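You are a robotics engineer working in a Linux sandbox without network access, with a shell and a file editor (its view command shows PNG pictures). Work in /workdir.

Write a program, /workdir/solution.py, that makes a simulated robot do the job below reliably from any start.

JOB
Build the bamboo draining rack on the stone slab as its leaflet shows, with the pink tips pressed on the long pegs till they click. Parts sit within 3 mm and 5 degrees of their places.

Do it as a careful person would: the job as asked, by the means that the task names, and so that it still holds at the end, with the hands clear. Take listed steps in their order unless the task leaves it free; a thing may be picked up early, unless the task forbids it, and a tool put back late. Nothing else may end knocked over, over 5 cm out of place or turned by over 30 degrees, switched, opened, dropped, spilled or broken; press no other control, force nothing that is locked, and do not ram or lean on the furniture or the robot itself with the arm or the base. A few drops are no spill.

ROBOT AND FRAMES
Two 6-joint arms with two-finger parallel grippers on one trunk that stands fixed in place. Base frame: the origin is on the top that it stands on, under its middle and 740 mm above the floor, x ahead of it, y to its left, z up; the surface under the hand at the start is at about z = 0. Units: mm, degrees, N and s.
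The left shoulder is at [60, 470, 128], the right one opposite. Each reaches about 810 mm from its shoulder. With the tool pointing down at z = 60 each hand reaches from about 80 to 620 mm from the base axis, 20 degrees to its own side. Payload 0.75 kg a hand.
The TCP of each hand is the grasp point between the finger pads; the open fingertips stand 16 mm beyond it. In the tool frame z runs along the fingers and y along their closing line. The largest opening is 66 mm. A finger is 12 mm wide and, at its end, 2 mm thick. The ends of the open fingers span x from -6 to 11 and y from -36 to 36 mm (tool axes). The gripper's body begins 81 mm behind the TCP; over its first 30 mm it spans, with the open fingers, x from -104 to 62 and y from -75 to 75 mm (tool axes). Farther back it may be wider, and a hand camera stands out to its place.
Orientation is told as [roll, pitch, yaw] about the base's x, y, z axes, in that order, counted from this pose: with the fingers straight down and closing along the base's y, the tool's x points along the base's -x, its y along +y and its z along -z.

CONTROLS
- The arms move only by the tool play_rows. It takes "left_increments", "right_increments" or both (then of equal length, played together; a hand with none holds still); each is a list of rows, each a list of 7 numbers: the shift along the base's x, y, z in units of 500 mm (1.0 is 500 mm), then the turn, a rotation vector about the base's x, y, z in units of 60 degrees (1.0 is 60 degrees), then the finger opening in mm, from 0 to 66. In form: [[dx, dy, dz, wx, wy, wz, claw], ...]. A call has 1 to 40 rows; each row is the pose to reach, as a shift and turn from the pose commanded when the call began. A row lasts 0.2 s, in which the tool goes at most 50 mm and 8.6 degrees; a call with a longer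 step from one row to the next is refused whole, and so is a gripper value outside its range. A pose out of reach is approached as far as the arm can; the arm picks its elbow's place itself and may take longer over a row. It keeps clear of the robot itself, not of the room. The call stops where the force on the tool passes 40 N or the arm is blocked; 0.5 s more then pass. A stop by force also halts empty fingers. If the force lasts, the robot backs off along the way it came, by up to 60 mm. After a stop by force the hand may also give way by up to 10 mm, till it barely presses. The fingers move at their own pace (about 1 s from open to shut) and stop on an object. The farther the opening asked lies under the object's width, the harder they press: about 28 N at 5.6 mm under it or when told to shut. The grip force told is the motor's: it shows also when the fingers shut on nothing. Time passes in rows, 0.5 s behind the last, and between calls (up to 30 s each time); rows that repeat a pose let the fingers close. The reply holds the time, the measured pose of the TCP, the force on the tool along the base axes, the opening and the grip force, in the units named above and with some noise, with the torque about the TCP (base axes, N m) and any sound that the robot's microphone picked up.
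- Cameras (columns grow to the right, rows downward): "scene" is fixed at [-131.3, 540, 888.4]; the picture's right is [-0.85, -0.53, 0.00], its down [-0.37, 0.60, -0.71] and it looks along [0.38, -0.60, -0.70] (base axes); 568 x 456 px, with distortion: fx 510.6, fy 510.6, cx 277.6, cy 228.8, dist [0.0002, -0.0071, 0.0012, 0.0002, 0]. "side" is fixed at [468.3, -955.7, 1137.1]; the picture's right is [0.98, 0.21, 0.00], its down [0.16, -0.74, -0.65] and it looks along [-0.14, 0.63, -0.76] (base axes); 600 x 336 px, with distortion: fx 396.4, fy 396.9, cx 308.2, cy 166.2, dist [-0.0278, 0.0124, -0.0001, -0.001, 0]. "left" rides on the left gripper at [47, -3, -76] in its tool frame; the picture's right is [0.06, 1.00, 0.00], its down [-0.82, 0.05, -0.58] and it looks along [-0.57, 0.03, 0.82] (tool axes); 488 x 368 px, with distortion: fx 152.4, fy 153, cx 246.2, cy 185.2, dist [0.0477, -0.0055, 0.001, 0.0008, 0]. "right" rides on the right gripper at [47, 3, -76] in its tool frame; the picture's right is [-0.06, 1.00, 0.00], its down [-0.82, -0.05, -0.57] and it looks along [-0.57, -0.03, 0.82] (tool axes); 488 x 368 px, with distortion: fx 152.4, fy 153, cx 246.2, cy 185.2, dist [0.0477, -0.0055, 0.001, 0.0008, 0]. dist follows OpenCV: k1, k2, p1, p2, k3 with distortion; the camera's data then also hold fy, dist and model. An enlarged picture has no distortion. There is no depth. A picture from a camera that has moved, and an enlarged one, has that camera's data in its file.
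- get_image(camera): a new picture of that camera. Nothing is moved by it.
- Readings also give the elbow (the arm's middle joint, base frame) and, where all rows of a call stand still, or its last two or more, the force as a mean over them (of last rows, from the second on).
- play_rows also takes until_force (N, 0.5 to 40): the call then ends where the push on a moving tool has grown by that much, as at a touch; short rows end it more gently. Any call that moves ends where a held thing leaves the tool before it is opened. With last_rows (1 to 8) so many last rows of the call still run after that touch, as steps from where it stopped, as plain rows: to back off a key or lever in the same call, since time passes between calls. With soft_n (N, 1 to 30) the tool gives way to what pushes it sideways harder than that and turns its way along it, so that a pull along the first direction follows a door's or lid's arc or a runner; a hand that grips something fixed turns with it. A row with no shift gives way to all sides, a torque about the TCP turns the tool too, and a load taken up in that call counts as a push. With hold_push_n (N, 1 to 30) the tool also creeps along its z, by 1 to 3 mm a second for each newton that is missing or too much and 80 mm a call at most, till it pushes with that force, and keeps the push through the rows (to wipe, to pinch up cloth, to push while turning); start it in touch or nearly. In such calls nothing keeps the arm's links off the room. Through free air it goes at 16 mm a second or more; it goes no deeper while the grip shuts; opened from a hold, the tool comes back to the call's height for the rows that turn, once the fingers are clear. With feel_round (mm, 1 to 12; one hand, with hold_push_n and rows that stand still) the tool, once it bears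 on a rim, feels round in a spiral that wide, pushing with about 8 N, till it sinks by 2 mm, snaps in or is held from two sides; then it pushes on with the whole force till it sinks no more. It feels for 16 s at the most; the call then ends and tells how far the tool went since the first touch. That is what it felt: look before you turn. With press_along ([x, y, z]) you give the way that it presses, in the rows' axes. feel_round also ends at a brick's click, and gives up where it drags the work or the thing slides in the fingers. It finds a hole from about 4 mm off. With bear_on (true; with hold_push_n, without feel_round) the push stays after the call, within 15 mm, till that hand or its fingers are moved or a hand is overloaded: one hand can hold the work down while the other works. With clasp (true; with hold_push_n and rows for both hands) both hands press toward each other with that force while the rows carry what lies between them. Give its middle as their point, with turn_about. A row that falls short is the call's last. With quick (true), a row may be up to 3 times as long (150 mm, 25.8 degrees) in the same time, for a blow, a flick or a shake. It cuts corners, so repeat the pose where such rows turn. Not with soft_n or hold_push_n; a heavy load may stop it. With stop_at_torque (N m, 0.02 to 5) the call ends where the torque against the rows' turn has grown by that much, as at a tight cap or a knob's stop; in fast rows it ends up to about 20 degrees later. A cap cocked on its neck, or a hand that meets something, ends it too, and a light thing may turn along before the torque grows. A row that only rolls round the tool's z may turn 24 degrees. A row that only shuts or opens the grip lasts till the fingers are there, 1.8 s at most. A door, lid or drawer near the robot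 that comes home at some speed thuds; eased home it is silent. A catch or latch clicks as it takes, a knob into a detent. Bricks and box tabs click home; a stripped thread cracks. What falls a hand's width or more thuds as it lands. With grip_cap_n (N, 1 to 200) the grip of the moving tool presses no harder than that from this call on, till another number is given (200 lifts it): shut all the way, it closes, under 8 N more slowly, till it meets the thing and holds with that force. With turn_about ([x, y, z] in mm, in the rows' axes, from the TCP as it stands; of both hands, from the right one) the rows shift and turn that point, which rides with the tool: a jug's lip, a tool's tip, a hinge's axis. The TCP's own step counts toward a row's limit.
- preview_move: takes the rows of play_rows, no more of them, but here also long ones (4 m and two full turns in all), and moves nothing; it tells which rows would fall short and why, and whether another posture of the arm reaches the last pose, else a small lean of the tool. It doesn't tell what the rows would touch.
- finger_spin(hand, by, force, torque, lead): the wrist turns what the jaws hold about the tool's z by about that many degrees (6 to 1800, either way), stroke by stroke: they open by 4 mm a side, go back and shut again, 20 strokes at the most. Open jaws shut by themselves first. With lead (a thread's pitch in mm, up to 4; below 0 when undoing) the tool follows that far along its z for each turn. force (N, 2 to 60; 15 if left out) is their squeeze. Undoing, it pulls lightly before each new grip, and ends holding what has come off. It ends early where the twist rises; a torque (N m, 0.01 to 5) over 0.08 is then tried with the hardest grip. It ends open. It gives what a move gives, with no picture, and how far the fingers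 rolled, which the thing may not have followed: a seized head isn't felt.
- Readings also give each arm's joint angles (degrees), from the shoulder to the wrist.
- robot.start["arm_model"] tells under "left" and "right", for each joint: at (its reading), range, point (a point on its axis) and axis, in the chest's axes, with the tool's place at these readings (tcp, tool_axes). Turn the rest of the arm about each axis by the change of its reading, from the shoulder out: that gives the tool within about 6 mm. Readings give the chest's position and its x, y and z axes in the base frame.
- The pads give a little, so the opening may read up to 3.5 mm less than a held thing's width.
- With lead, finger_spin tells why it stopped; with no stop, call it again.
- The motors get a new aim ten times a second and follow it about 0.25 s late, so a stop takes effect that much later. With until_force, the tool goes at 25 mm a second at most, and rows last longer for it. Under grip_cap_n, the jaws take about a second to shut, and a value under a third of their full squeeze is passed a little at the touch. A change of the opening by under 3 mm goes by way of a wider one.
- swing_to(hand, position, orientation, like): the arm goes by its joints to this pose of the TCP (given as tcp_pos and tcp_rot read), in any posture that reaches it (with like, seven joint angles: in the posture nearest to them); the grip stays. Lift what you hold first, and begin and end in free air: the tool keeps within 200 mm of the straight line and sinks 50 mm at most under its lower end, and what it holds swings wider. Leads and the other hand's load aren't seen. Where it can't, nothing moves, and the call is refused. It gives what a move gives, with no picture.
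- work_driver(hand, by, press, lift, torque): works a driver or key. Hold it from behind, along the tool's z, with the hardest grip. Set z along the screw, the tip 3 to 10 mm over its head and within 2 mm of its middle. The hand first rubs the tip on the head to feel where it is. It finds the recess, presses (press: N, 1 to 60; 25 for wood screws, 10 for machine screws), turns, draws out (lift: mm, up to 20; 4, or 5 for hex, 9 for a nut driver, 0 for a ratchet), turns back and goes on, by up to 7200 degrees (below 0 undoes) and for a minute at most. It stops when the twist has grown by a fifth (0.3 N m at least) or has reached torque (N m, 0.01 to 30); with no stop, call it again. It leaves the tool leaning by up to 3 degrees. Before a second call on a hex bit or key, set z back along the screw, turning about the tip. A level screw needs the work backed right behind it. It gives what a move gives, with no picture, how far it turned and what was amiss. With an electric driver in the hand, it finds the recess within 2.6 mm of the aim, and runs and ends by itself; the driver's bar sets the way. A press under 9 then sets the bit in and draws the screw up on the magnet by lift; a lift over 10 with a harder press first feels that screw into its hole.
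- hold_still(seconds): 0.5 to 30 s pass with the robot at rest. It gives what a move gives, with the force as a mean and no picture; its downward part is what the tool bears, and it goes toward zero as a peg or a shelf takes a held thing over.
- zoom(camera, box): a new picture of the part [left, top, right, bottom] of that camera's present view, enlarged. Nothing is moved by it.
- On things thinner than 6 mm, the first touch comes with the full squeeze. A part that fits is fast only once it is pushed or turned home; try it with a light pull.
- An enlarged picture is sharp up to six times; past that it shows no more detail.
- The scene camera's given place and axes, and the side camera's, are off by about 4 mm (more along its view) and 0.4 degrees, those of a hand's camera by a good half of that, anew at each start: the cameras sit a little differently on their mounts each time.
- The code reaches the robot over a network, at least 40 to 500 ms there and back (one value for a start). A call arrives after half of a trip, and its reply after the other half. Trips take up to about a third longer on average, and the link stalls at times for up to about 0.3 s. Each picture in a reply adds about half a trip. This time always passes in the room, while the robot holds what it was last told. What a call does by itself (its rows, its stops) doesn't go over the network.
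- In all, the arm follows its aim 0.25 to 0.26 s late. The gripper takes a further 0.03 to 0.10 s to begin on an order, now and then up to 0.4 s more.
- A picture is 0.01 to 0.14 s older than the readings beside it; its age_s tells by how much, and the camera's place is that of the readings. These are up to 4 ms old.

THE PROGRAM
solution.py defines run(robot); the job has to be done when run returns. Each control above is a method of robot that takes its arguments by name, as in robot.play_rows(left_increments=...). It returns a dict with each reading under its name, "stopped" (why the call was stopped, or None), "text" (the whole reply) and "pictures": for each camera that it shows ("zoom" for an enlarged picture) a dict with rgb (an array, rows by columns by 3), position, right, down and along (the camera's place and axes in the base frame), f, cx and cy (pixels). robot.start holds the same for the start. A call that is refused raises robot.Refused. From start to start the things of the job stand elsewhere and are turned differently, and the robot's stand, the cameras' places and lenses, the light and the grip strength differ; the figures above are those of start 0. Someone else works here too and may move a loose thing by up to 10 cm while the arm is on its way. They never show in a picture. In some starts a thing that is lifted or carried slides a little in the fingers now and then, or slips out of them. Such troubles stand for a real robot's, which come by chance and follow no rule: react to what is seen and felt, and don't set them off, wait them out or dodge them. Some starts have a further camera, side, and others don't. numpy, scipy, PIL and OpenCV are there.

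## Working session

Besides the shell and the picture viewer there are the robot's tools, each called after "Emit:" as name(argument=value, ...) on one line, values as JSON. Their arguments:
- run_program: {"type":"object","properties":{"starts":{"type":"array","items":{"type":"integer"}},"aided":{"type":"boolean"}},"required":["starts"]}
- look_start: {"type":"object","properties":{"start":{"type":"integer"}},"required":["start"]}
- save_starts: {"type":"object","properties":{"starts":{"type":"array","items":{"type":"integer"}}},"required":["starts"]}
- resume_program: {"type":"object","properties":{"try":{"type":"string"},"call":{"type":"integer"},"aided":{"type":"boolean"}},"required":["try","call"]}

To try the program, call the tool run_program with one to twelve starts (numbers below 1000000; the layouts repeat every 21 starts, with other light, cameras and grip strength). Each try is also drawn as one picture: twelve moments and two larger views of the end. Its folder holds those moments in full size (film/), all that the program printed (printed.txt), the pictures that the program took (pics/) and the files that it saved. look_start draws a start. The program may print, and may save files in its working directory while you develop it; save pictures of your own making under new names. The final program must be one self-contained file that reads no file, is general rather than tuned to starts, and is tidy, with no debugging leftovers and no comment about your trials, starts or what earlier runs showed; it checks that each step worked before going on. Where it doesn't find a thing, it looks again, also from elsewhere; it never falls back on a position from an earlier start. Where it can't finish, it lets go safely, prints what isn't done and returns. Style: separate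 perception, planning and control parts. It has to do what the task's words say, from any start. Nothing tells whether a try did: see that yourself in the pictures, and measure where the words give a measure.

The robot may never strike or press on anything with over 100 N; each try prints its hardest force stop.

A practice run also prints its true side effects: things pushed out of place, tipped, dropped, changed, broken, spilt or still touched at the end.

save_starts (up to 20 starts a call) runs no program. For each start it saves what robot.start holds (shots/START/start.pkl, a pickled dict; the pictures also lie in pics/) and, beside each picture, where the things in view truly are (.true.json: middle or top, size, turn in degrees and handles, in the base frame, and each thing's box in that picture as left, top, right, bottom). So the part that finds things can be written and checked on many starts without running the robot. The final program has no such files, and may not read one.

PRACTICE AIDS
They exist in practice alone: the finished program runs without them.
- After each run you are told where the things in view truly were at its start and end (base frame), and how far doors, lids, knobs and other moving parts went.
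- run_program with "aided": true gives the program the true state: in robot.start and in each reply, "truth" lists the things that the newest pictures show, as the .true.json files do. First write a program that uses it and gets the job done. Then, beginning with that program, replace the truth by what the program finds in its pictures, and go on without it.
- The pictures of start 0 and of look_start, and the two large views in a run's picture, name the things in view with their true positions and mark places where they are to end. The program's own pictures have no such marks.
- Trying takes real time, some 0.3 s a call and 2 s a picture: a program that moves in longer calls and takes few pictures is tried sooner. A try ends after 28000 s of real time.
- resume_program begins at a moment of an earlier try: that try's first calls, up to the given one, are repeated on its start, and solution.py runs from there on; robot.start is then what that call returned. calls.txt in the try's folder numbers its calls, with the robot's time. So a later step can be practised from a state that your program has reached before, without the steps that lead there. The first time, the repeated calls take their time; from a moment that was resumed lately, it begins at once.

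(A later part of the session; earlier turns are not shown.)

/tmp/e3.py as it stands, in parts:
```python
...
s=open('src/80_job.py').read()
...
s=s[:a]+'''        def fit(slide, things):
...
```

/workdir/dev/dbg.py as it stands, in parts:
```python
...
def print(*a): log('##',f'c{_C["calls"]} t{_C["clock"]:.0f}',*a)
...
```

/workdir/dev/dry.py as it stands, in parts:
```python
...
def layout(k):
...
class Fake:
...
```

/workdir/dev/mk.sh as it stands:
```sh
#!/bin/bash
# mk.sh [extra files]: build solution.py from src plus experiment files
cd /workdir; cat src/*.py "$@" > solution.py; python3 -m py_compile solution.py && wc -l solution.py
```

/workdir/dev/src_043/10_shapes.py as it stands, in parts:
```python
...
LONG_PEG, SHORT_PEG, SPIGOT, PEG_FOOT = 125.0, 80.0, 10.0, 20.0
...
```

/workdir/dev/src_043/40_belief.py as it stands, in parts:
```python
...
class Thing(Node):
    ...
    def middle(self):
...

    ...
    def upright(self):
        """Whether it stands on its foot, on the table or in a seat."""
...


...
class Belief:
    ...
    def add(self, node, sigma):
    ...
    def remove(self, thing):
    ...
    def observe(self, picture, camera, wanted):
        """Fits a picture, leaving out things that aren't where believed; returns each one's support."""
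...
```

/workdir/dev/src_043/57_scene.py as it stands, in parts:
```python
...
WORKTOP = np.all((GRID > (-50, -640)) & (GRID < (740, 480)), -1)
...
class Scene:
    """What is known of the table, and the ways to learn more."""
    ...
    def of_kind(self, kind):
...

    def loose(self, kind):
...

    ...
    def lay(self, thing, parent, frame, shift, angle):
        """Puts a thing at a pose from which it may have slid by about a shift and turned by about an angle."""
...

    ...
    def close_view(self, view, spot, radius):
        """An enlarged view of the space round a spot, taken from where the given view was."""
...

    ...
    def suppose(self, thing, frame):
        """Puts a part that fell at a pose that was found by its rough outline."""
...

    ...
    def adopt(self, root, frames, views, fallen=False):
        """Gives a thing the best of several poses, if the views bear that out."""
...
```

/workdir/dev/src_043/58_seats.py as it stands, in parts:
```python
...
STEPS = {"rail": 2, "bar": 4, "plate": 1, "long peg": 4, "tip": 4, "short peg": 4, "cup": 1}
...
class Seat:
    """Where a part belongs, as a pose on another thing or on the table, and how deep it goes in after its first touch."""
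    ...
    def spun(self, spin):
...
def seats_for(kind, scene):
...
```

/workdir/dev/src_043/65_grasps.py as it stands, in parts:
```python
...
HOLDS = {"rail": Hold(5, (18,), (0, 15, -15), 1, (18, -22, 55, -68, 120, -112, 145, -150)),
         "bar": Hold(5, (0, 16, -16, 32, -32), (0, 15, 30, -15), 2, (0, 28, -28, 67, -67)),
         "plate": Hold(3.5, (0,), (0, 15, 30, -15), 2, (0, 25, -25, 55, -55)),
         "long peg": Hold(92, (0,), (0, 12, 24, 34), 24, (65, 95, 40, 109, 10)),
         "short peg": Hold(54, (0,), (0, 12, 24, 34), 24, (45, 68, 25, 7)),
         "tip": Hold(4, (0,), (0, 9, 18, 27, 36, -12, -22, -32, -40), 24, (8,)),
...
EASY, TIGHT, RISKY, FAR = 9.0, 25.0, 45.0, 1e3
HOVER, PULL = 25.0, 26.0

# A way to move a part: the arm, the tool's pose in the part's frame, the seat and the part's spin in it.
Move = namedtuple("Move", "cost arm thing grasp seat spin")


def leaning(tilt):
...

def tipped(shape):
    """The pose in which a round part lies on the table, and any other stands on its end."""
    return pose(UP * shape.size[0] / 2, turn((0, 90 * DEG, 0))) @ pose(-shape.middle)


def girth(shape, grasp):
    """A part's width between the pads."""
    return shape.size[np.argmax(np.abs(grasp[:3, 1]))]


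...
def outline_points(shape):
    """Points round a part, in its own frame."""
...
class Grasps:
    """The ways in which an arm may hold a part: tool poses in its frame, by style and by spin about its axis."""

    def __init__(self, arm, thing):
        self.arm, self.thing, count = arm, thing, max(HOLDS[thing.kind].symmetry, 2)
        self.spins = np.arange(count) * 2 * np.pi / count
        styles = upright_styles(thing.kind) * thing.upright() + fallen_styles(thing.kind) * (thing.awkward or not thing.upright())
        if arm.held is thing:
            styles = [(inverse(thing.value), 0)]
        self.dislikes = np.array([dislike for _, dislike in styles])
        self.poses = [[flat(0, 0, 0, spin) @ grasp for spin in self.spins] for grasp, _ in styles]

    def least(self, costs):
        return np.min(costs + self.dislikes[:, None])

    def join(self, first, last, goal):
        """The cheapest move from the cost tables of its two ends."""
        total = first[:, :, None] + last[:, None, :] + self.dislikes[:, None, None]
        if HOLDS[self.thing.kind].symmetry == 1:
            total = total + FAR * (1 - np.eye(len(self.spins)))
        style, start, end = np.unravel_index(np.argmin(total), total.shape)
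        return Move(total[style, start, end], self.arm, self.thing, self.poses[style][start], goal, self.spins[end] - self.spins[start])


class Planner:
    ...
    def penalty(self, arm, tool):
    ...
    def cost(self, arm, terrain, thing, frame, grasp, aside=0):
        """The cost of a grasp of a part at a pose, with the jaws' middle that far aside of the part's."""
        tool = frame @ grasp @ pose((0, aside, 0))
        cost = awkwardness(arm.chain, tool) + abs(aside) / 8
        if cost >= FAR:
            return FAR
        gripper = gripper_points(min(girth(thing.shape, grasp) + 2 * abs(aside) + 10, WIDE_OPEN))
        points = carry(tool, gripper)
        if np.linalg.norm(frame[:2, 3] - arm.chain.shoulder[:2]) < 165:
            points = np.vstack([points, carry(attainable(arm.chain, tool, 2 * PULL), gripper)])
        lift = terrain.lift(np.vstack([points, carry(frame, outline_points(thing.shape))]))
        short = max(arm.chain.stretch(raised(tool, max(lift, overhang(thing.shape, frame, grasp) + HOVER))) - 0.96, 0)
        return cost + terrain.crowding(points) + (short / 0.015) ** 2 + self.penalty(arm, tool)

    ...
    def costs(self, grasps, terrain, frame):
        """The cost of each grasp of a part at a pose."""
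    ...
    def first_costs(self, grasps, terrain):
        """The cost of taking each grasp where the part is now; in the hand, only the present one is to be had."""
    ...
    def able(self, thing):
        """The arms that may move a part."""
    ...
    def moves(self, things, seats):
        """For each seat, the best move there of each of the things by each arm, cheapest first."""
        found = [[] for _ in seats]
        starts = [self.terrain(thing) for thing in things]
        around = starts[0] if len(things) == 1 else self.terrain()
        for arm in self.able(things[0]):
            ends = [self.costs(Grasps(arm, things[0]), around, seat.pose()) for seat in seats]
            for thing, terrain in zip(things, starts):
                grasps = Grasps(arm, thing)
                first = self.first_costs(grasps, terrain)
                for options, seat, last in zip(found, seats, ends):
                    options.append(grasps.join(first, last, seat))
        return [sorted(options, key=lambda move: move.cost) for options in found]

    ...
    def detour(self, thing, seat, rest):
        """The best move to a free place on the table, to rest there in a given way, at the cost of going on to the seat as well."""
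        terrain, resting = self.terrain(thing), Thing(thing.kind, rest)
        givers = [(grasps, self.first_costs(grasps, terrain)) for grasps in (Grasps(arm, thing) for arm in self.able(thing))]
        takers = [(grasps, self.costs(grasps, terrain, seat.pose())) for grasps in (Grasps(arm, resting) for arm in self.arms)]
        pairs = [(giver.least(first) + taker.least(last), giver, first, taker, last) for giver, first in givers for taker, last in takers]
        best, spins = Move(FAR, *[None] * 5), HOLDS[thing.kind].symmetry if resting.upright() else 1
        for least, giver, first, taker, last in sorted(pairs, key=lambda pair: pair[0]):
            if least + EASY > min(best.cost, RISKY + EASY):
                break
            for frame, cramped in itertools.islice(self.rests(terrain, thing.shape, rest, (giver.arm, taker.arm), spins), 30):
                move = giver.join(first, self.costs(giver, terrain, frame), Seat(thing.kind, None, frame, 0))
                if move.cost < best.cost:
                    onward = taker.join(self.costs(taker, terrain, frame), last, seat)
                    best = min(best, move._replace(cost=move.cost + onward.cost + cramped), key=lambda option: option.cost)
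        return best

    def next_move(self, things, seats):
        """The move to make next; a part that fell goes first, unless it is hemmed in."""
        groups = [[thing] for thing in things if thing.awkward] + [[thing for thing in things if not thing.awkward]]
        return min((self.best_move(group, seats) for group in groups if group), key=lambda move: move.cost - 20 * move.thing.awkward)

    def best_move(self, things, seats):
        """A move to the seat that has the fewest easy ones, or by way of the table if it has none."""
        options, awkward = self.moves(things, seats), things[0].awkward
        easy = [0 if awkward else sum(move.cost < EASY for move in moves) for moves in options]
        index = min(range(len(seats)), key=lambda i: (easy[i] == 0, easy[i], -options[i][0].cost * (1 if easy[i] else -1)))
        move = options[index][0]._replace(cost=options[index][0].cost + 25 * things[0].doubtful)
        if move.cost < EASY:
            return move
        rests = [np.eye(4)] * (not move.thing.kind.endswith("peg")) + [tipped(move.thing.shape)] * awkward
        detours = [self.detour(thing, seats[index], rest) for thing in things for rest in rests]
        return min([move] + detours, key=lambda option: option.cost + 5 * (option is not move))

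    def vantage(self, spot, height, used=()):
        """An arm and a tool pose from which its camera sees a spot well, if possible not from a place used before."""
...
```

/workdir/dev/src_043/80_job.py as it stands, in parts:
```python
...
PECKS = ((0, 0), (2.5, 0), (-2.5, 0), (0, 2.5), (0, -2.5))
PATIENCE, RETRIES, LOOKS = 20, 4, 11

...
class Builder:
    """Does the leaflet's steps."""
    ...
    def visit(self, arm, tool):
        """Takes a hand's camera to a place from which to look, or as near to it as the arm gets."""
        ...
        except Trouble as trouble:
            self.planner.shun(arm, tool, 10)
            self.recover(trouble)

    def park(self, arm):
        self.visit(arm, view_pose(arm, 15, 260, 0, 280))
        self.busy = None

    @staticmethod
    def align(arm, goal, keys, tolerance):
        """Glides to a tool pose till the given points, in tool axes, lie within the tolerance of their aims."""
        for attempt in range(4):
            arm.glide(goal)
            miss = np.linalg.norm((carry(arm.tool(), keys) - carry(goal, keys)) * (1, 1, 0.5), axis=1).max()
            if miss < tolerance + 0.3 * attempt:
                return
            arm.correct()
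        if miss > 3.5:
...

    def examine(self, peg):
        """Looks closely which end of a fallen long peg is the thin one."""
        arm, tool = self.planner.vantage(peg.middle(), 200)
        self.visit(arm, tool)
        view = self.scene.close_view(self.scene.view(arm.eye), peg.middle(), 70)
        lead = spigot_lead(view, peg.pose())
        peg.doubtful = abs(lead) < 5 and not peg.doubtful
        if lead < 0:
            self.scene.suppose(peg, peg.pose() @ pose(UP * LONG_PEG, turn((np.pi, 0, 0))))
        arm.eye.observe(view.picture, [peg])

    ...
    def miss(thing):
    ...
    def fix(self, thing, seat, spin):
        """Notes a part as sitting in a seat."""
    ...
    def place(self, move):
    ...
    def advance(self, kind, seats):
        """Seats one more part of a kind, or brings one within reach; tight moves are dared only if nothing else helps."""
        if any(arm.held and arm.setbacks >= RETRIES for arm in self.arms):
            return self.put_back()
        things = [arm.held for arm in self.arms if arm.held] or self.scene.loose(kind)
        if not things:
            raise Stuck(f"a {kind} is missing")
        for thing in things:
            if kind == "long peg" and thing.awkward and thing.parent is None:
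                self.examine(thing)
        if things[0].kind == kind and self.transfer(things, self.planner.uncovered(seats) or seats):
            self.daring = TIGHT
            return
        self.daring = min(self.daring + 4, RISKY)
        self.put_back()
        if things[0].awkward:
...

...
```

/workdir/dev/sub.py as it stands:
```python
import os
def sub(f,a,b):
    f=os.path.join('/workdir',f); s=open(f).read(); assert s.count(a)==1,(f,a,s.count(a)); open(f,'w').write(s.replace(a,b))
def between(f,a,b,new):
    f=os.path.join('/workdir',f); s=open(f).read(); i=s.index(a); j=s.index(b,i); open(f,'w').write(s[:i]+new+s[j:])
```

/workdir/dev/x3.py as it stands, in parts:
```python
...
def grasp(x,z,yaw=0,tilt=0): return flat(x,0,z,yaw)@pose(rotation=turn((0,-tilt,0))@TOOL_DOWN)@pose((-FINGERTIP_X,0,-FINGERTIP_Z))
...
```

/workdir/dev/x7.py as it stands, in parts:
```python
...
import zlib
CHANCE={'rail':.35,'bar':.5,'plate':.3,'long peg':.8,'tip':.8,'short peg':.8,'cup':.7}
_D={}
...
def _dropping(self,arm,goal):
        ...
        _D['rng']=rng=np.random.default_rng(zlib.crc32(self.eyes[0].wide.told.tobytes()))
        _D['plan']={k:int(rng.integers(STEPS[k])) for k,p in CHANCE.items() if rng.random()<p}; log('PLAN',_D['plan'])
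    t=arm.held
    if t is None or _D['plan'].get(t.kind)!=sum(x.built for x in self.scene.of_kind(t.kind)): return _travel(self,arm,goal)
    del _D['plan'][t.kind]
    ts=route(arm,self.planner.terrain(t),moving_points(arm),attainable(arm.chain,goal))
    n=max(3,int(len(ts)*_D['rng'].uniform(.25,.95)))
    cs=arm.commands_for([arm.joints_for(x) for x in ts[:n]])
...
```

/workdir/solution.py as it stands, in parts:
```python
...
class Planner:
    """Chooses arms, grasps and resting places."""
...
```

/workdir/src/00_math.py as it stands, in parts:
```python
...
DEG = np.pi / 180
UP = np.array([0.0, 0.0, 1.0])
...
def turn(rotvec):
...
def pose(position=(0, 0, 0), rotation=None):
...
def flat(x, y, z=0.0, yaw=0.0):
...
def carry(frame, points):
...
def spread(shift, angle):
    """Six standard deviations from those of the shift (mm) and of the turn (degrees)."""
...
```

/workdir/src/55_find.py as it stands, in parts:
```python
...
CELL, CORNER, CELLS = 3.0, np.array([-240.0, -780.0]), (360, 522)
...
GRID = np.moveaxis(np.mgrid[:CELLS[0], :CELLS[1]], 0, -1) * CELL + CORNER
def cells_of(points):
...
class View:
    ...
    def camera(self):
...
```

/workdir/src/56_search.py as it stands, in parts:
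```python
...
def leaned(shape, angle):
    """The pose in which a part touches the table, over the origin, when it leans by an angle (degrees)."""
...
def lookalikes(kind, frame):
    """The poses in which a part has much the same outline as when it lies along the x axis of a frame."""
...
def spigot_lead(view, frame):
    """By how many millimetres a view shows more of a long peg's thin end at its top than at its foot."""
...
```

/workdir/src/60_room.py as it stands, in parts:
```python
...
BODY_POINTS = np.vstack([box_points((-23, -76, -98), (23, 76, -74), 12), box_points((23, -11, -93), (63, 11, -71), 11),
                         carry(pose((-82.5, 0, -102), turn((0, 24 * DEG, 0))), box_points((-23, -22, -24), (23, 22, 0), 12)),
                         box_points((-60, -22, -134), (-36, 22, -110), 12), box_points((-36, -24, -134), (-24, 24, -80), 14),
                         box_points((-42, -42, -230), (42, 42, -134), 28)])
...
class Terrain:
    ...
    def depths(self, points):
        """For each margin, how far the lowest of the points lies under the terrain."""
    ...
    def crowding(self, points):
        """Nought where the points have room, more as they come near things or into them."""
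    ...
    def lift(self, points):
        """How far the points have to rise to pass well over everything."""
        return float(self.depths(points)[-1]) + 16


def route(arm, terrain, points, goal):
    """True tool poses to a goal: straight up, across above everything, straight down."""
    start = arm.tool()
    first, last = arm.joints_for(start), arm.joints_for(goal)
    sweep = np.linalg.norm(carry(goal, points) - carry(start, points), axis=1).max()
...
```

View /tmp/m.png

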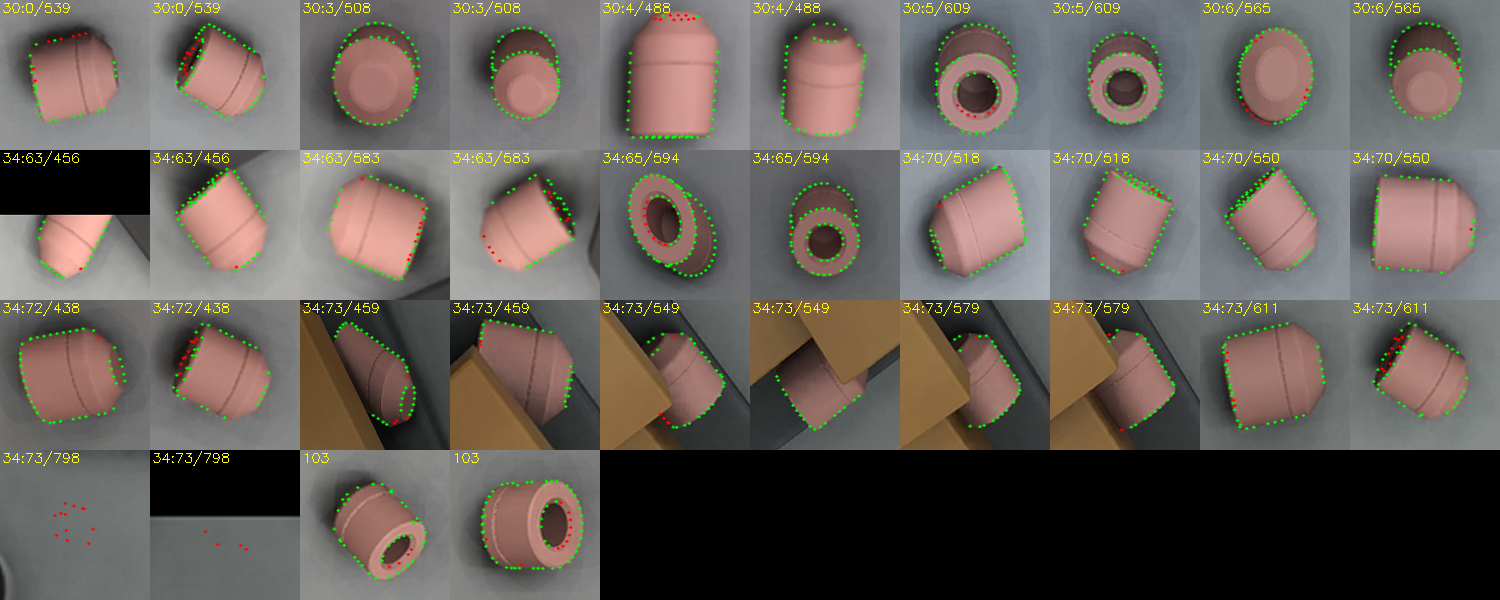

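```bash
cd /workdir; cat > /tmp/s.py <<'E'
exec(open('/workdir/dev/sub.py').read())
G='src/65_grasps.py'
between(G,'def tipped(shape):','def girth(','')
sub(G,'''HOVER, PULL = 25.0, 26.0
''','''HOVER, PULL = 25.0, 26.0
# The leans (degrees) at which a fallen tip may be let go, to drop onto its mouth or its side, each with a dislike.
TIP_RELEASES = {0: 0, 12: 0.5, 24: 2, 90: 11, 105: 12}
''')
sub(G,'''        self.dislikes = np.array([dislike for _, dislike in styles])
''','''        self.dislikes = np.array([dislike for _, dislike in styles])
        self.unfit = np.array([[FAR * (thing.kind == "tip" and grasp[2, 2] > -np.cos(42 * DEG))] for grasp, _ in styles])
''')
sub(G,'''    """The ways in which an arm may hold a part: tool poses in its frame, by style and by spin about its axis."""
''','''    """The ways in which an arm may hold a part: tool poses in its frame, by style and by spin about its axis.

    A tip that is held from the side is unfit to be pressed on.
    """
''')
sub(G,'options.append(grasps.join(first, last, seat))','options.append(grasps.join(first, last + grasps.unfit, seat))')
sub(G,'''        takers = [(grasps, self.costs(grasps, terrain, seat.pose())) for grasps in (Grasps(arm, resting) for arm in self.arms)]
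''','''        takers = [(grasps, self.costs(grasps, terrain, seat.pose()) + grasps.unfit) for grasps in (Grasps(arm, resting) for arm in self.arms)]
''')
sub(G,'''    def next_move(self, things, seats):''','''    def righting(self, arm, tip):
        """The best move after which a tip stands in the open, or else lies there on its side."""
        terrain, grasps = self.terrain(tip), Grasps(arm, tip)
        first, spot, best = self.first_costs(grasps, terrain), terrain.open_spot(arm.chain.shoulder), (FAR, NO_MOVE)
        for (lean, dislike), yaw in itertools.product(TIP_RELEASES.items(), range(0, 360, 30)):
            dislike += EASY * (abs(tip.pose()[2, 2]) < 0.3 and lean >= 90)
            if grasps.least(first) + dislike < best[0]:
                frame = flat(*spot, 0, yaw * DEG) @ leaned(tip.shape, lean)
                move = grasps.join(first, self.costs(grasps, terrain, frame), Seat(tip.kind, None, frame, 0))
                best = min(best, (move.cost + dislike, move), key=lambda option: option[0])
        return best[1]

    def detours(self, thing, seat):
        """The moves that take a part toward a seat by way of the table."""
        if thing.kind == "tip" and (thing.parent is not None or not thing.upright()):
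            return [self.righting(arm, thing) for arm in self.able(thing)]
        rests = [np.eye(4)] * (not thing.kind.endswith("peg")) + [leaned(thing.shape, 90)] * (thing.awkward and thing.kind != "tip")
        return [self.detour(thing, seat, rest) for rest in rests]

    def next_move(self, things, seats):''')
sub(G,'''        rests = [np.eye(4)] * (not move.thing.kind.endswith("peg")) + [tipped(move.thing.shape)] * awkward
        detours = [self.detour(thing, seats[index], rest) for thing in things for rest in rests]
''','''        detours = [detour for thing in things for detour in self.detours(thing, seats[index])]
''')
sub(G,'best, spins = Move(FAR, *[None] * 5), HOLDS','best, spins = NO_MOVE, HOLDS')
sub(G,'''Move = namedtuple("Move", "cost arm thing grasp seat spin")
''','''Move = namedtuple("Move", "cost arm thing grasp seat spin")
NO_MOVE = Move(FAR, *[None] * 5)
''')
sub('src/60_room.py','''        return float(self.depths(points)[-1]) + 16
''','''        return float(self.depths(points)[-1]) + 16

    def open_spot(self, shoulder):
        """A spot on the table with much room round it, within easy reach of a shoulder."""
        room = cv2.distanceTransform(((self.grown[0] == 0) & WORKTOP).astype(np.uint8), cv2.DIST_L2, 3) * CELL
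        return GRID.reshape(-1, 2)[np.argmax(np.minimum(room, 110) - np.abs(np.linalg.norm(GRID - shoulder[:2], axis=-1) - 400) / 3)]
''')
J='src/80_job.py'
between(J,'    def examine(self, peg):','    @staticmethod\n    def miss(','''    def close_views(self, thing, count, radius):
        """Enlarged views of a thing from several places."""
        views = []
        for _ in range(count):
            arm, tool = self.planner.vantage(thing.middle(), 200, [view.camera()[:3, 3] for view in views])
            self.visit(arm, tool)
            views.append(self.scene.close_view(self.scene.view(arm.eye), thing.middle(), radius))
        return views

    def examine(self, thing):
        """Looks closely how a fallen tip lies, or which end of a fallen long peg is the thin one."""
        if thing.kind == "tip" and not self.scene.adopt(thing, lookalikes("tip", pose(thing.middle())), self.close_views(thing, 2, 25), True):
            raise self.miss(thing)
        if thing.kind == "long peg":
            view, = self.close_views(thing, 1, 70)
            lead = spigot_lead(view, thing.pose())
            thing.doubtful = abs(lead) < 5 and not thing.doubtful
            if lead < 0:
                self.scene.suppose(thing, thing.pose() @ pose(UP * LONG_PEG, turn((np.pi, 0, 0))))
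            view.eye.observe(view.picture, [thing])

''')
sub(J,'if kind == "long peg" and thing.awkward and thing.parent is None:','if thing.awkward and thing.parent is None:')
sub(J,'PATIENCE, RETRIES, LOOKS = 20, 4, 11','PATIENCE, RETRIES, LOOKS = 28, 4, 11')
E
python3 /tmp/s.py
cat > dev/drytip.py <<'E'
import sys; args=sys.argv[1:]; sys.argv[1:]=[]
exec(open('/workdir/dev/dry.py').read())
Scene.check=lambda s,eye,t,points=None:{t:.9 for t in s.belief.things}
def settle(b,t):
    T=t.pose(); lean=np.arccos(T[2,2].clip(-1,1))/DEG; rest=min(TIP_RESTS,key=lambda a:abs(a-lean)); out.append(f'({lean:.0f}@{t.middle()[0]:.0f},{t.middle()[1]:.0f})')
    b.scene.lay(t,None,flat(*t.middle()[:2],0,np.arctan2(T[1,2],T[0,2]))@leaned(t.shape,rest),1,1)
Builder.examine=settle
_p2=Builder.place
def place2(b,m):
    a=m.arm.tool(); e=m.seat.spun(m.spin).pose()@m.grasp; _p2(b,m); out.append(f'{np.arcsin(-a[2,0])/DEG:.0f}>{np.arcsin(-e[2,0])/DEG:.0f}')
Builder.place=place2
for k in map(int,args):
  rng=np.random.default_rng(k); r=Fake(k); b=r.b=Builder(r); B=b.belief; things,H=layout(k); b.scene.strangers=H; r.tag=''
  for kind,v,p in things: B.add(Thing(kind,v,None if p is None else B.things[p]),spread(1,1))
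  for kind in ('rail','bar','plate','long peg'):
    for seat,t in zip(seats_for(kind,b.scene),b.scene.loose(kind)): b.fix(t,seat,0)
  seats=seats_for('tip',b.scene)
  for lean in (90,135,180,90):
    t=b.scene.loose('tip')[0]; terr=b.planner.terrain(t)
    while True:
        T=flat(*rng.uniform((120,-480),(560,100)),0,rng.uniform(-3.14,3.14))@leaned(t.shape,lean)
        if terr.grown[2][cells_of(carry(T,outline_points(t.shape)))].max()<1: break
    b.scene.lay(t,None,T,1,1); t.awkward=True; out=[]; place.k='tip'; t0=time.time(); r.worst=[]
    for i in range(6):
        try: b.advance('tip',[s for s in seats if s.part is None])
        except Trouble as e: out.append('!'+str(e)[:6])
        if t.built: break
    print(k,' '.join(out),f'{time.time()-t0:.0f}s',r.worst[:2],flush=True)
    if not t.built: b.fix(t,[s for s in seats if s.part is None][0],0)
    if not b.scene.loose('tip'): break
E
(timeout 500 python3 dev/drytip.py 0 1 2 > /tmp/o1 2>&1 & timeout 500 python3 dev/drytip.py 3 4 5 > /tmp/o2 2>&1; wait); cat /tmp/o1 /tmp/o2
```

```text
0 (90@400,-324) r~6t70 -20>58 (12@93,-139) r1t0 -0>0 11s []
0 (135@127,-8) r~7t120 -16>30 (90@93,-139) r~6t80 -10>56 (24@93,-139) r1t9 9>9 30s []
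0 (180@497,-461) r~9t120 60>-30 (90@93,-138) r~4t60 -30>48 (12@93,-139) r2t9 9>9 21s []
0 (90@175,-91) l~12t70 19>-46 (24@288,141) l2t18 18>18 12s []
1 (90@345,71) [] l~16t80 -10>56 (24@288,141) l1t9 9>9 15s []
1 (135@484,-243) r~12t140 4>33 (105@459,-477) r2t18 18>18 (90@459,-477) r3t9 9>9 (90@459,-477) [] r~23t60 -28>48 (12@93,-139) r1t0 -0>0 29s []
2 (90@160,-132) r~9t70 -19>58 (12@75,-148) r0t0 -0>0 14s []
2 (135@203,-448) r2t18 18>18 (135@203,-448) r2t0 -0>-0 (135@203,-448) s:r0t0 -0>-0 !no arm (135@203,-448) r1t12 12>12 !no arm (135@203,-448) !no arm (135@203,-448) !no arm 33s []
3 (90@158,-343) [] r~8t60 -30>48 (12@422,-195) r0t0 -0>0 10s []
3 (135@426,-310) r~9t110 -26>20 (90@421,-196) [] r~7t70 -20>58 (12@423,-195) r1t0 -0>0 18s []
3 (180@460,-462) r~14t150 30>-45 (105@422,-195) [] r9t40 50>-40 12s []
3 (90@285,-427) [] r~7t80 -10>56 (24@422,-196) r1t0 -0>-0 8s []
4 (90@156,-128) r~5t70 -20>58 (12@452,-393) r1t0 -0>0 13s []
4 (135@473,-379) r~6t110 -25>20 (90@451,-393) r~5t80 -10>56 (24@453,-393) r2t9 9>9 16s []
4 (180@283,82) l~8t140 -40>50 (90@291,144) l7t40 50>-40 15s []
4 (90@198,-127) r~12t80 -10>56 (24@453,-393) r2t9 9>9 12s []
5 (90@474,-11) r~8t110 20>20 (90@123,-77) r~4t70 -20>46 (24@123,-76) r1t0 -0>0 25s []
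5 (135@246,-449) r2t18 18>18 (135@246,-449) r2t9 9>9 (135@246,-449) s:r0t0 -0>-0 !no arm (135@246,-449) r1t0 -0>-0 !no arm (135@246,-449) [] t:r~18t120 -15>30 (90@99,-136) r~5t70 -20>58 42s []
```

```bash
cd /workdir; cat > /tmp/s.py <<'E'
exec(open('/workdir/dev/sub.py').read())
G='src/65_grasps.py'
sub(G,'''        return cost + terrain.crowding(points) + (short / 0.015) ** 2 + self.penalty(arm, tool)''','''        scraping = max(13 - carry(tool, BODY_POINTS)[:, 2].min(), 0) / 3
        return cost + terrain.crowding(points) + scraping + (short / 0.015) ** 2 + self.penalty(arm, tool)''')
sub('src/60_room.py','axis=-1) - 400) / 3)]','axis=-1) - 420) / 3)]')
sub('dev/x7.py','''CHANCE={'rail':.35,'bar':.5,'plate':.3,'long peg':.8,'tip':.8,'short peg':.8,'cup':.7}''','''CHANCE={'rail':.05,'bar':.08,'plate':.1,'long peg':.4,'tip':.8,'short peg':.45,'cup':.4}''')
sub('dev/x7.py','''_D['plan']={k:int(rng.integers(STEPS[k])) for k,p in CHANCE.items() if rng.random()<p}''','''_D['plan']=[(k,n) for k,p in CHANCE.items() for n in range(STEPS[k]) if rng.random()<p]''')
sub('dev/x7.py','''if t is None or _D['plan'].get(t.kind)!=sum(x.built for x in self.scene.of_kind(t.kind)): return''','''if t is None or t.awkward or (key:=(t.kind,sum(x.built for x in self.scene.of_kind(t.kind)))) not in _D['plan']: return''')
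sub('dev/x7.py','''del _D['plan'][t.kind]''','''_D['plan'].remove(key)''')
sub('dev/x7.py','uniform(.25,.95)','uniform(.15,.95)')
E
python3 /tmp/s.py; (timeout 500 python3 dev/drytip.py 0 6 > /tmp/o1 2>&1 & timeout 500 python3 dev/drytip.py 3 7 > /tmp/o2 2>&1; wait); cat /tmp/o1 /tmp/o2; dev/drops.sh 034 50 620
```

```text
0 (90@400,-324) r~5t70 -20>46 (24@93,-139) r1t0 -0>0 11s []
0 (135@127,-8) r~7t120 -16>30 (90@93,-139) [] r~7t70 -20>46 (24@93,-139) r1t9 9>9 25s []
0 (180@497,-461) r~9t140 -40>50 (90@473,-420) [] r~10t80 -10>56 (24@473,-420) r2t9 9>9 16s []
0 (90@175,-91) l~15t70 19>-46 (24@312,138) l2t18 18>18 10s []
6 (90@285,93) l7t40 50>-40 3s []
6 (135@417,-289) r~6t100 -35>10 (90@129,-59) [] r~5t60 -30>48 (12@129,-58) r1t0 -0>0 18s []
6 (180@124,88) l~8t140 -40>50 (90@309,138) l7t40 50>-40 13s []
6 (90@465,-452) [] r~22t70 20>-46 (24@488,-459) r2t9 9>9 8s []
3 (90@158,-343) [] r~8t60 -30>48 (12@422,-195) r0t0 -0>0 9s []
3 (135@426,-310) r~9t110 -26>20 (90@421,-196) [] r~7t70 -20>46 (24@422,-196) r1t0 -0>0 16s []
3 (180@460,-462) r~16t150 30>-45 (105@422,-195) [] r9t40 50>-40 10s []
3 (90@285,-427) [] r~10t80 -10>56 (24@423,-195) r1t0 -0>-0 7s []
7 (90@122,-4) l~6t60 30>-36 (24@318,138) l1t18 18>18 12s []
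7 (135@364,97) l~6t110 -25>20 (90@317,139) [] l~6t70 -20>46 (24@318,138) l1t9 9>9 21s []
7 (180@394,94) l~9t140 -40>50 (90@317,139) l9t40 50>-40 12s []
7 (90@190,-125) r7t40 50>-40 1s []
-- start63
DROP plate c253 [382 90 61.15]| FOUND [422 118 7. ] [-0. -0. 1.]|DROP tip c454 [93 -205 172.07]| FOUND [108 -358 8 ] [-1. 0. 0.] []|c544 right arm was stopped: stopped in row 3 (righ|c582 tip isn't where it was| FOUND [116 -359 8 ] [-1. -0. 0.] []|DROP short peg c730 [174 -142 107.92]| FOUND [177 -174 6. ] [-1. 0. -0.]|

-- start64
DROP rail c112 [381 -142 270.93]| FOUND [454 -140 11. ] [-0. 1. -0.]|c273 left arm was stopped: stopped in row 9 (left | FOUND [341 155 10. ] [0. -1. 0.]|DROP long peg c439 [384 -115 133.45]| FOUND [447 -141 6. ] [-1. -0. -0.]|DROP short peg c742 [415 -101 142.36]| FOUND [427 -68 6. ] [-1. -0. 0.]|DROP cup c865 [448 -377 112 ]| FOUND [446 -377 52 ] [-0. 0. 1.] []|

-- start65
DROP rail c91 [414 -116 58.18]| FOUND [476 -135 12. ] [-0. 0. 1.]|DROP long peg c422 [277 -324 129.93]| FOUND [203 -335 23.99] [-0 0. -0.35]|DROP tip c592 [339 -373 170.39]| FOUND [270 -494 9.25] [0. 0. -1.] []|DROP short peg c673 [391 -87 144.65]| FOUND [375 -170 40. ] [-0. -0. 1.]|DROP cup c816 [364 -329 118.52]| FOUND [394 -414 52 ] [-0. 0. 1.] []|

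-- start66
c193 bar isn't where it was| FOUND [326 82 10. ] [-0. -0. 1.]|DROP long peg c356 [357 -199 126.31]| FOUND [383 -201 6. ] [-1. 0. -0.]|DROP short peg c624 [345 -397 116.49]| FOUND [348 -397 45.93] [0. -0. 1.]|

-- start67
DROP cup c656 [374 -347 120.59]| FOUND [388 -430 52 ] [0. -0. 1.] []|

-- start68
DROP long peg c304 [242 -360 207.31]| FOUND [305 -377 31.89] [-1. 0. -0.]|c334 long peg isn't where it was| FOUND [300 -94 45.93] [-1. 0. 0.01]|c431 long peg isn't where it was| FOUND [295 -138 47.88] [-1. -0. 0.03]|c464 long peg isn't where it was| FOUND [295 -138 47.58] [-1. -0. 0.05]|c491 long peg isn't where it was| FOUND [295 -137 44 ] [-1. 0. -0.04]|c523 long peg isn't where it was| FOUND [295 -138 43.81] [-1. 0. -0.03]|c555 long peg isn't where it was| FOUND [288 -98 48.76] [-1. -0 0. ]|c585 long peg isn't where it was| FOUND [288 -94 47 ] [-1. -0 -0. ]|c621 long peg isn't where it was| FOUND [289 -92 47.8

-- start69
DROP bar c156 [243 -79 90.17]| FOUND [192 -67 10. ] [-0. 0. 1.]|DROP long peg c444 [408 -127 132.77]| FOUND [421 -122 6. ] [-1. 0. -0.]|DROP tip c547 [149 -117 101.54]| FOUND [149 -117 9.25] [0. -0. 1.] []|DROP short peg c774 [296. -251 109.74]| FOUND [275 -303 17.31] [-0 -0. 0.31]|DROP cup c851 [509 -311 285.61]| FOUND [543 -385 51.64] [-0 0 1. ] []|

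-- start70
c90 rail has slid in fingers|c145 bar isn't where it was| FOUND [139 -67 10. ] [-0. -0. 1.]|c214 bar isn't where it was| FOUND [350 131 10. ] [0. 0. 1.]|DROP long peg c397 [395 -201 208.43]| FOUND [443 -277 11.07] [-0 0. -0.13]|DROP tip c516 [239 -63 170.63]| FOUND [177 -85 8 ] [-1. 0. 0.] []| FOUND [172 -237 8 ] [-1. -0. -0.] []|DROP short peg c731 [410 -214 142 ]| FOUND [522 -186 6. ] [-1. -0. 0.]|DROP cup c841 [189 -241 119.46]| FOUND [111 -281 52 ] [0. -0. 1.] []|

-- start72
DROP tip c436 [401 -144 170.89]| FOUND [439 -216 8 ] [-1. 0. 0.] []|DROP short peg c597 [39 -136 107.45]| FOUND [139 -129 41.96] [-0 0. 0.61]|c708 no arm can bring a short peg to its place|

-- start73
DROP long peg c363 [214 -31 144.47]| FOUND [147 -46 6. ] [-1. -0. 0.]|DROP tip c457 [156 -113 171.91]| FOUND [227 -241 24.12] [-1. -0. -0.03] []|c548 tip isn't where it was| FOUND [229 -189 23. ] [-1. -0. 0.04] []|c578 tip isn't where it was| FOUND [231 -188 23.51] [-1. 0. 0.03] []|c610 tip isn't where it was| FOUND [168 -230 8 ] [-1. 0. 0.] []|c641 tip has slid in fingers|c688 tip doesn't go in|c711 tip doesn't go in|c735 tip doesn't go in|c757 no arm can bring a tip to its place|c790 no arm can bring a tip to its place|c797 tip isn't where it was|STUCK tip a tip can't be found|DROP cup c1012 [413 -334. 119.14]|
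```

```bash
cd /workdir
dev/mk.sh dev/dbg.py dev/x6.py dev/x7.py; python3 -m pyflakes solution.py 2>/dev/null | head; python3 -m py_compile solution.py && echo ok
```

```text
2930 solution.py
ok
```

Emit:
run_program(starts=[24,25,26,27,28,98], aided=true)

```text
start 24: the program ran to its end; ended at 1882 s after 1030 calls; force stops 1, the hardest at 48 N; side effects: none; picture: runs/046_start24/film.png
truly, at the start (base frame, mm): drip slab middle [141.0, -187.0, 11.0], turned -165.0 degrees; notched rail middle [387.0, -14.0, 19.0], turned -92.0 degrees; notched rail middle [482.0, -127.0, 19.0], turned -91.0 degrees; cross bar middle [231.0, 112.0, 10.0], turned -177.0 degrees; cross bar middle [274.0, 168.0, 10.0], turned -3.0 degrees; cross bar middle [331.0, 45.0, 10.0], turned -1.0 degrees; cross bar middle [141.0, 38.0, 10.0], turned 165.0 degrees; long peg middle [319.0, -347.0, 69.0], turned -92.0 degrees; long peg middle [360.0, -348.0, 69.0], turned -92.0 degrees; long peg middle [401.0, -350.0, 69.0], turned -92.0 degrees; long peg middle [442.0, -351.0, 69.0], turned -92.0 degrees; short peg middle [317.0, -391.0, 46.0], turned -92.0 degrees; short peg middle [358.0, -392.0, 46.0], turned -92.0 degrees; short peg middle [399.0, -394.0, 46.0], turned -92.0 degrees; short peg middle [440.0, -395.0, 46.0], turned -92.0 degrees; cup plate middle [460.0, 130.0, 7.0], turned 5.0 degrees
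truly, at the end (base frame, mm): drip slab middle [141.0, -187.0, 11.0], turned -165.0 degrees; notched rail middle [127.0, -139.0, 33.0], turned -165.0 degrees; notched rail middle [154.0, -235.0, 33.0], turned -165.0 degrees; cross bar middle [140.0, -187.0, 34.0], turned -165.0 degrees; cross bar middle [184.0, -175.0, 34.0], turned 15.0 degrees; cross bar middle [227.0, -163.0, 34.0], turned -165.0 degrees; cross bar middle [271.0, -152.0, 34.0], turned -165.0 degrees; long peg middle [258.0, -104.0, 83.0], turned -121.0 degrees; long peg middle [240.0, -212.0, 83.0], turned 172.0 degrees; long peg middle [284.0, -200.0, 83.0], turned 0.0 degrees; long peg middle [214.0, -115.0, 83.0], turned -31.0 degrees; short peg middle [154.0, -235.0, 60.0], turned 11.0 degrees; short peg middle [171.0, -127.0, 60.0], turned -60.0 degrees; short peg middle [197.0, -224.0, 60.0], turned -89.0 degrees; short peg middle [127.0, -139.0, 60.0], turned -75.0 degrees; cup plate middle [49.0, -212.0, 45.0], turned 15.0 degrees
open: {} 1030 1882

start 25: the program ran to its end; ended at 2415 s after 1181 calls; force stops 0; side effects: none; picture: runs/046_start25/film.png
truly, at the start (base frame, mm): drip slab middle [308.0, -130.0, 11.0], turned -88.0 degrees; notched rail middle [428.0, -170.0, 19.0], turned -88.0 degrees; notched rail middle [476.0, -169.0, 19.0], turned -89.0 degrees; cross bar middle [241.0, 198.0, 10.0], turned 141.0 degrees; cross bar middle [148.0, 114.0, 10.0], turned 180.0 degrees; cross bar middle [337.0, 124.0, 10.0], turned 3.0 degrees; cross bar middle [393.0, 130.0, 10.0], turned -5.0 degrees; long peg middle [205.0, -333.0, 69.0], turned -107.0 degrees; long peg middle [244.0, -345.0, 69.0], turned -107.0 degrees; long peg middle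 [283.0, -357.0, 69.0], turned -107.0 degrees; long peg middle [322.0, -369.0, 69.0], turned -107.0 degrees; short peg middle [192.0, -375.0, 46.0], turned -107.0 degrees; short peg middle [231.0, -387.0, 46.0], turned -107.0 degrees; short peg middle [270.0, -399.0, 46.0], turned -107.0 degrees; short peg middle [309.0, -411.0, 46.0], turned -107.0 degrees; cup plate middle [464.0, 151.0, 7.0], turned -1.0 degrees
truly, at the end (base frame, mm): drip slab middle [308.0, -130.0, 11.0], turned -88.0 degrees; notched rail middle [358.0, -128.0, 33.0], turned -87.0 degrees; notched rail middle [258.0, -133.0, 33.0], turned -87.0 degrees; cross bar middle [302.0, 4.0, 34.0], turned 92.0 degrees; cross bar middle [308.0, -130.0, 34.0], turned 93.0 degrees; cross bar middle [306.0, -86.0, 34.0], turned 93.0 degrees; cross bar middle [304.0, -41.0, 34.0], turned 92.0 degrees; long peg middle [352.0, 7.0, 83.0], turned -40.0 degrees; long peg middle [354.0, -39.0, 83.0], turned -26.0 degrees; long peg middle [251.0, 2.0, 83.0], turned -25.0 degrees; long peg middle [254.0, -43.0, 83.0], turned -46.0 degrees; short peg middle [258.0, -133.0, 60.0], turned 143.0 degrees; short peg middle [358.0, -129.0, 60.0], turned 14.0 degrees; short peg middle [356.0, -84.0, 60.0], turned -10.0 degrees; short peg middle [255.0, -88.0, 60.0], turned -76.0 degrees; cup plate middle [313.0, -225.0, 45.0], turned -87.0 degrees
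stuck tip too many setbacks with a tip
open: {'tip': 1} 1181 2414

start 26: the program ran to its end; ended at 1795 s after 1063 calls; force stops 0; side effects: none; picture: runs/046_start26/film.png
truly, at the start (base frame, mm): drip slab middle [300.0, -135.0, 11.0], turned -90.0 degrees; notched rail middle [418.0, -200.0, 19.0], turned -89.0 degrees; notched rail middle [484.0, -171.0, 19.0], turned -86.0 degrees; cross bar middle [216.0, 148.0, 10.0], turned -18.0 degrees; cross bar middle [282.0, 131.0, 10.0], turned -176.0 degrees; cross bar middle [52.0, 158.0, 10.0], turned 18.0 degrees; cross bar middle [358.0, 114.0, 10.0], turned 2.0 degrees; long peg middle [248.0, -361.0, 69.0], turned -91.0 degrees; long peg middle [289.0, -361.0, 69.0], turned -91.0 degrees; long peg middle [330.0, -362.0, 69.0], turned -91.0 degrees; long peg middle [371.0, -363.0, 69.0], turned -91.0 degrees; short peg middle [247.0, -405.0, 46.0], turned -91.0 degrees; short peg middle [288.0, -405.0, 46.0], turned -91.0 degrees; short peg middle [329.0, -406.0, 46.0], turned -91.0 degrees; short peg middle [370.0, -407.0, 46.0], turned -91.0 degrees; cup plate middle [457.0, 86.0, 7.0], turned -13.0 degrees
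truly, at the end (base frame, mm): drip slab middle [300.0, -135.0, 11.0], turned -90.0 degrees; notched rail middle [250.0, -135.0, 33.0], turned -90.0 degrees; notched rail middle [350.0, -135.0, 33.0], turned -90.0 degrees; cross bar middle [300.0, -136.0, 34.0], turned 90.0 degrees; cross bar middle [300.0, -45.0, 34.0], turned -90.0 degrees; cross bar middle [300.0, -90.0, 34.0], turned 90.0 degrees; cross bar middle [300.0, 0.0, 34.0], turned -90.0 degrees; long peg middle [350.0, 0.0, 83.0], turned -42.0 degrees; long peg middle [350.0, -46.0, 83.0], turned -29.0 degrees; long peg middle [249.0, 0.0, 83.0], turned -28.0 degrees; long peg middle [250.0, -45.0, 83.0], turned -12.0 degrees; short peg middle [250.0, -135.0, 60.0], turned 152.0 degrees; short peg middle [250.0, -90.0, 60.0], turned -30.0 degrees; short peg middle [350.0, -90.0, 60.0], turned -12.0 degrees; short peg middle [350.0, -135.0, 60.0], turned -51.0 degrees; cup plate middle [300.0, -230.0, 45.0], turned -90.0 degrees
stuck tip a tip can't be found
open: {'tip': 2} 1063 1795

start 27: the program ran to its end; ended at 2632 s after 1403 calls; force stops 0; side effects: none; picture: runs/046_start27/film.png
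truly, at the start (base frame, mm): drip slab middle [300.0, -135.0, 11.0], turned -90.0 degrees; notched rail middle [411.0, -127.0, 19.0], turned -92.0 degrees; notched rail middle [480.0, -137.0, 19.0], turned -91.0 degrees; cross bar middle [113.0, 191.0, 10.0], turned 46.0 degrees; cross bar middle [316.0, 134.0, 10.0], turned 25.0 degrees; cross bar middle [124.0, -16.0, 10.0], turned 46.0 degrees; cross bar middle [473.0, 112.0, 10.0], turned 88.0 degrees; long peg middle [275.0, -354.0, 69.0], turned -102.0 degrees; long peg middle [315.0, -363.0, 69.0], turned -102.0 degrees; long peg middle [355.0, -372.0, 69.0], turned -102.0 degrees; long peg middle [395.0, -381.0, 69.0], turned -102.0 degrees; short peg middle [265.0, -397.0, 46.0], turned -102.0 degrees; short peg middle [305.0, -406.0, 46.0], turned -102.0 degrees; short peg middle [345.0, -415.0, 46.0], turned -102.0 degrees; short peg middle [385.0, -424.0, 46.0], turned -102.0 degrees; cup plate middle [536.0, 194.0, 7.0], turned 84.0 degrees
truly, at the end (base frame, mm): drip slab middle [300.0, -135.0, 11.0], turned -90.0 degrees; notched rail middle [250.0, -135.0, 33.0], turned -90.0 degrees; notched rail middle [350.0, -135.0, 33.0], turned -90.0 degrees; cross bar middle [300.0, 0.0, 34.0], turned 90.0 degrees; cross bar middle [300.0, -45.0, 34.0], turned 90.0 degrees; cross bar middle [300.0, -135.0, 34.0], turned -90.0 degrees; cross bar middle [300.0, -90.0, 34.0], turned 90.0 degrees; long peg middle [250.0, -45.0, 83.0], turned 162.0 degrees; long peg middle [350.0, -45.0, 83.0], turned -146.0 degrees; long peg middle [250.0, 0.0, 83.0], turned -105.0 degrees; long peg middle [350.0, 0.0, 83.0], turned 119.0 degrees; short peg middle [250.0, -90.0, 60.0], turned -13.0 degrees; short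 peg middle [350.0, -90.0, 60.0], turned -12.0 degrees; short peg middle [350.0, -135.0, 60.0], turned -4.0 degrees; short peg middle [250.0, -135.0, 60.0], turned 159.0 degrees; cup plate middle [300.0, -230.0, 45.0], turned 90.0 degrees
stuck tip a tip can't be found
open: {'tip': 2} 1403 2632

start 28: the program ran to its end; ended at 2705 s after 1297 calls; force stops 0; side effects: none; picture: runs/046_start28/film.png
truly, at the start (base frame, mm): drip slab middle [300.0, -135.0, 11.0], turned -90.0 degrees; notched rail middle [430.0, -138.0, 19.0], turned -86.0 degrees; notched rail middle [490.0, -118.0, 19.0], turned -92.0 degrees; cross bar middle [133.0, -68.0, 10.0], turned 136.0 degrees; cross bar middle [114.0, 103.0, 10.0], turned -19.0 degrees; cross bar middle [410.0, 91.0, 10.0], turned -88.0 degrees; cross bar middle [261.0, 165.0, 10.0], turned 150.0 degrees; long peg middle [260.0, -383.0, 69.0], turned -67.0 degrees; long peg middle [298.0, -367.0, 69.0], turned -67.0 degrees; long peg middle [335.0, -352.0, 69.0], turned -67.0 degrees; long peg middle [373.0, -336.0, 69.0], turned -67.0 degrees; short peg middle [277.0, -424.0, 46.0], turned -67.0 degrees; short peg middle [315.0, -408.0, 46.0], turned -67.0 degrees; short peg middle [352.0, -392.0, 46.0], turned -67.0 degrees; short peg middle [390.0, -376.0, 46.0], turned -67.0 degrees; cup plate middle [514.0, 194.0, 7.0], turned 93.0 degrees
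truly, at the end (base frame, mm): drip slab middle [300.0, -135.0, 11.0], turned -90.0 degrees; notched rail middle [350.0, -135.0, 33.0], turned -90.0 degrees; notched rail middle [250.0, -135.0, 33.0], turned -90.0 degrees; cross bar middle [300.0, -135.0, 34.0], turned 90.0 degrees; cross bar middle [300.0, -90.0, 34.0], turned -90.0 degrees; cross bar middle [300.0, -46.0, 34.0], turned -90.0 degrees; cross bar middle [300.0, 0.0, 34.0], turned 90.0 degrees; long peg middle [350.0, 0.0, 83.0], turned -34.0 degrees; long peg middle [350.0, -45.0, 83.0], turned -15.0 degrees; long peg middle [250.0, -45.0, 83.0], turned 168.0 degrees; long peg middle [250.0, -1.0, 83.0], turned -34.0 degrees; short peg middle [250.0, -90.0, 60.0], turned 11.0 degrees; short peg middle [349.0, -90.0, 60.0], turned 12.0 degrees; short peg middle [250.0, -136.0, 60.0], turned 19.0 degrees; short peg middle [350.0, -135.0, 60.0], turned -9.0 degrees; cup plate middle [300.0, -230.0, 45.0], turned 90.0 degrees
stuck tip too many setbacks with a tip
open: {'tip': 1} 1297 2705

start 98: the program ran to its end; ended at 1362 s after 855 calls; force stops 0; side effects: none; picture: runs/046_start98/film.png
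truly, at the start (base frame, mm): drip slab middle [315.0, -140.0, 11.0], turned -89.0 degrees; notched rail middle [437.0, -126.0, 19.0], turned -89.0 degrees; notched rail middle [490.0, -112.0, 19.0], turned -88.0 degrees; cross bar middle [235.0, 142.0, 10.0], turned 0.0 degrees; cross bar middle [336.0, 127.0, 10.0], turned 6.0 degrees; cross bar middle [155.0, 59.0, 10.0], turned -160.0 degrees; cross bar middle [411.0, 123.0, 10.0], turned -1.0 degrees; long peg middle [274.0, -359.0, 69.0], turned -118.0 degrees; long peg middle [310.0, -378.0, 69.0], turned -118.0 degrees; long peg middle [346.0, -397.0, 69.0], turned -118.0 degrees; long peg middle [382.0, -416.0, 69.0], turned -118.0 degrees; short peg middle [253.0, -398.0, 46.0], turned -118.0 degrees; short peg middle [289.0, -417.0, 46.0], turned -118.0 degrees; short peg middle [326.0, -436.0, 46.0], turned -118.0 degrees; short peg middle [362.0, -455.0, 46.0], turned -118.0 degrees; cup plate middle [522.0, 161.0, 7.0], turned -118.0 degrees
truly, at the end (base frame, mm): drip slab middle [315.0, -140.0, 11.0], turned -89.0 degrees; notched rail middle [365.0, -139.0, 33.0], turned -89.0 degrees; notched rail middle [265.0, -141.0, 33.0], turned -89.0 degrees; cross bar middle [315.0, -140.0, 34.0], turned 91.0 degrees; cross bar middle [314.0, -50.0, 34.0], turned 91.0 degrees; cross bar middle [315.0, -95.0, 34.0], turned -89.0 degrees; cross bar middle [314.0, -5.0, 34.0], turned -89.0 degrees; long peg middle [364.0, -4.0, 83.0], turned -44.0 degrees; long peg middle [264.0, -50.0, 83.0], turned 164.0 degrees; long peg middle [364.0, -49.0, 83.0], turned -28.0 degrees; long peg middle [264.0, -6.0, 83.0], turned -48.0 degrees; short peg middle [365.0, -139.0, 60.0], turned -21.0 degrees; short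 peg middle [265.0, -96.0, 60.0], turned -27.0 degrees; short peg middle [265.0, -141.0, 60.0], turned 16.0 degrees; short peg middle [365.0, -95.0, 60.0], turned 136.0 degrees; cup plate middle [315.0, -235.0, 45.0], turned 91.0 degrees
open: {} 855 1362
```

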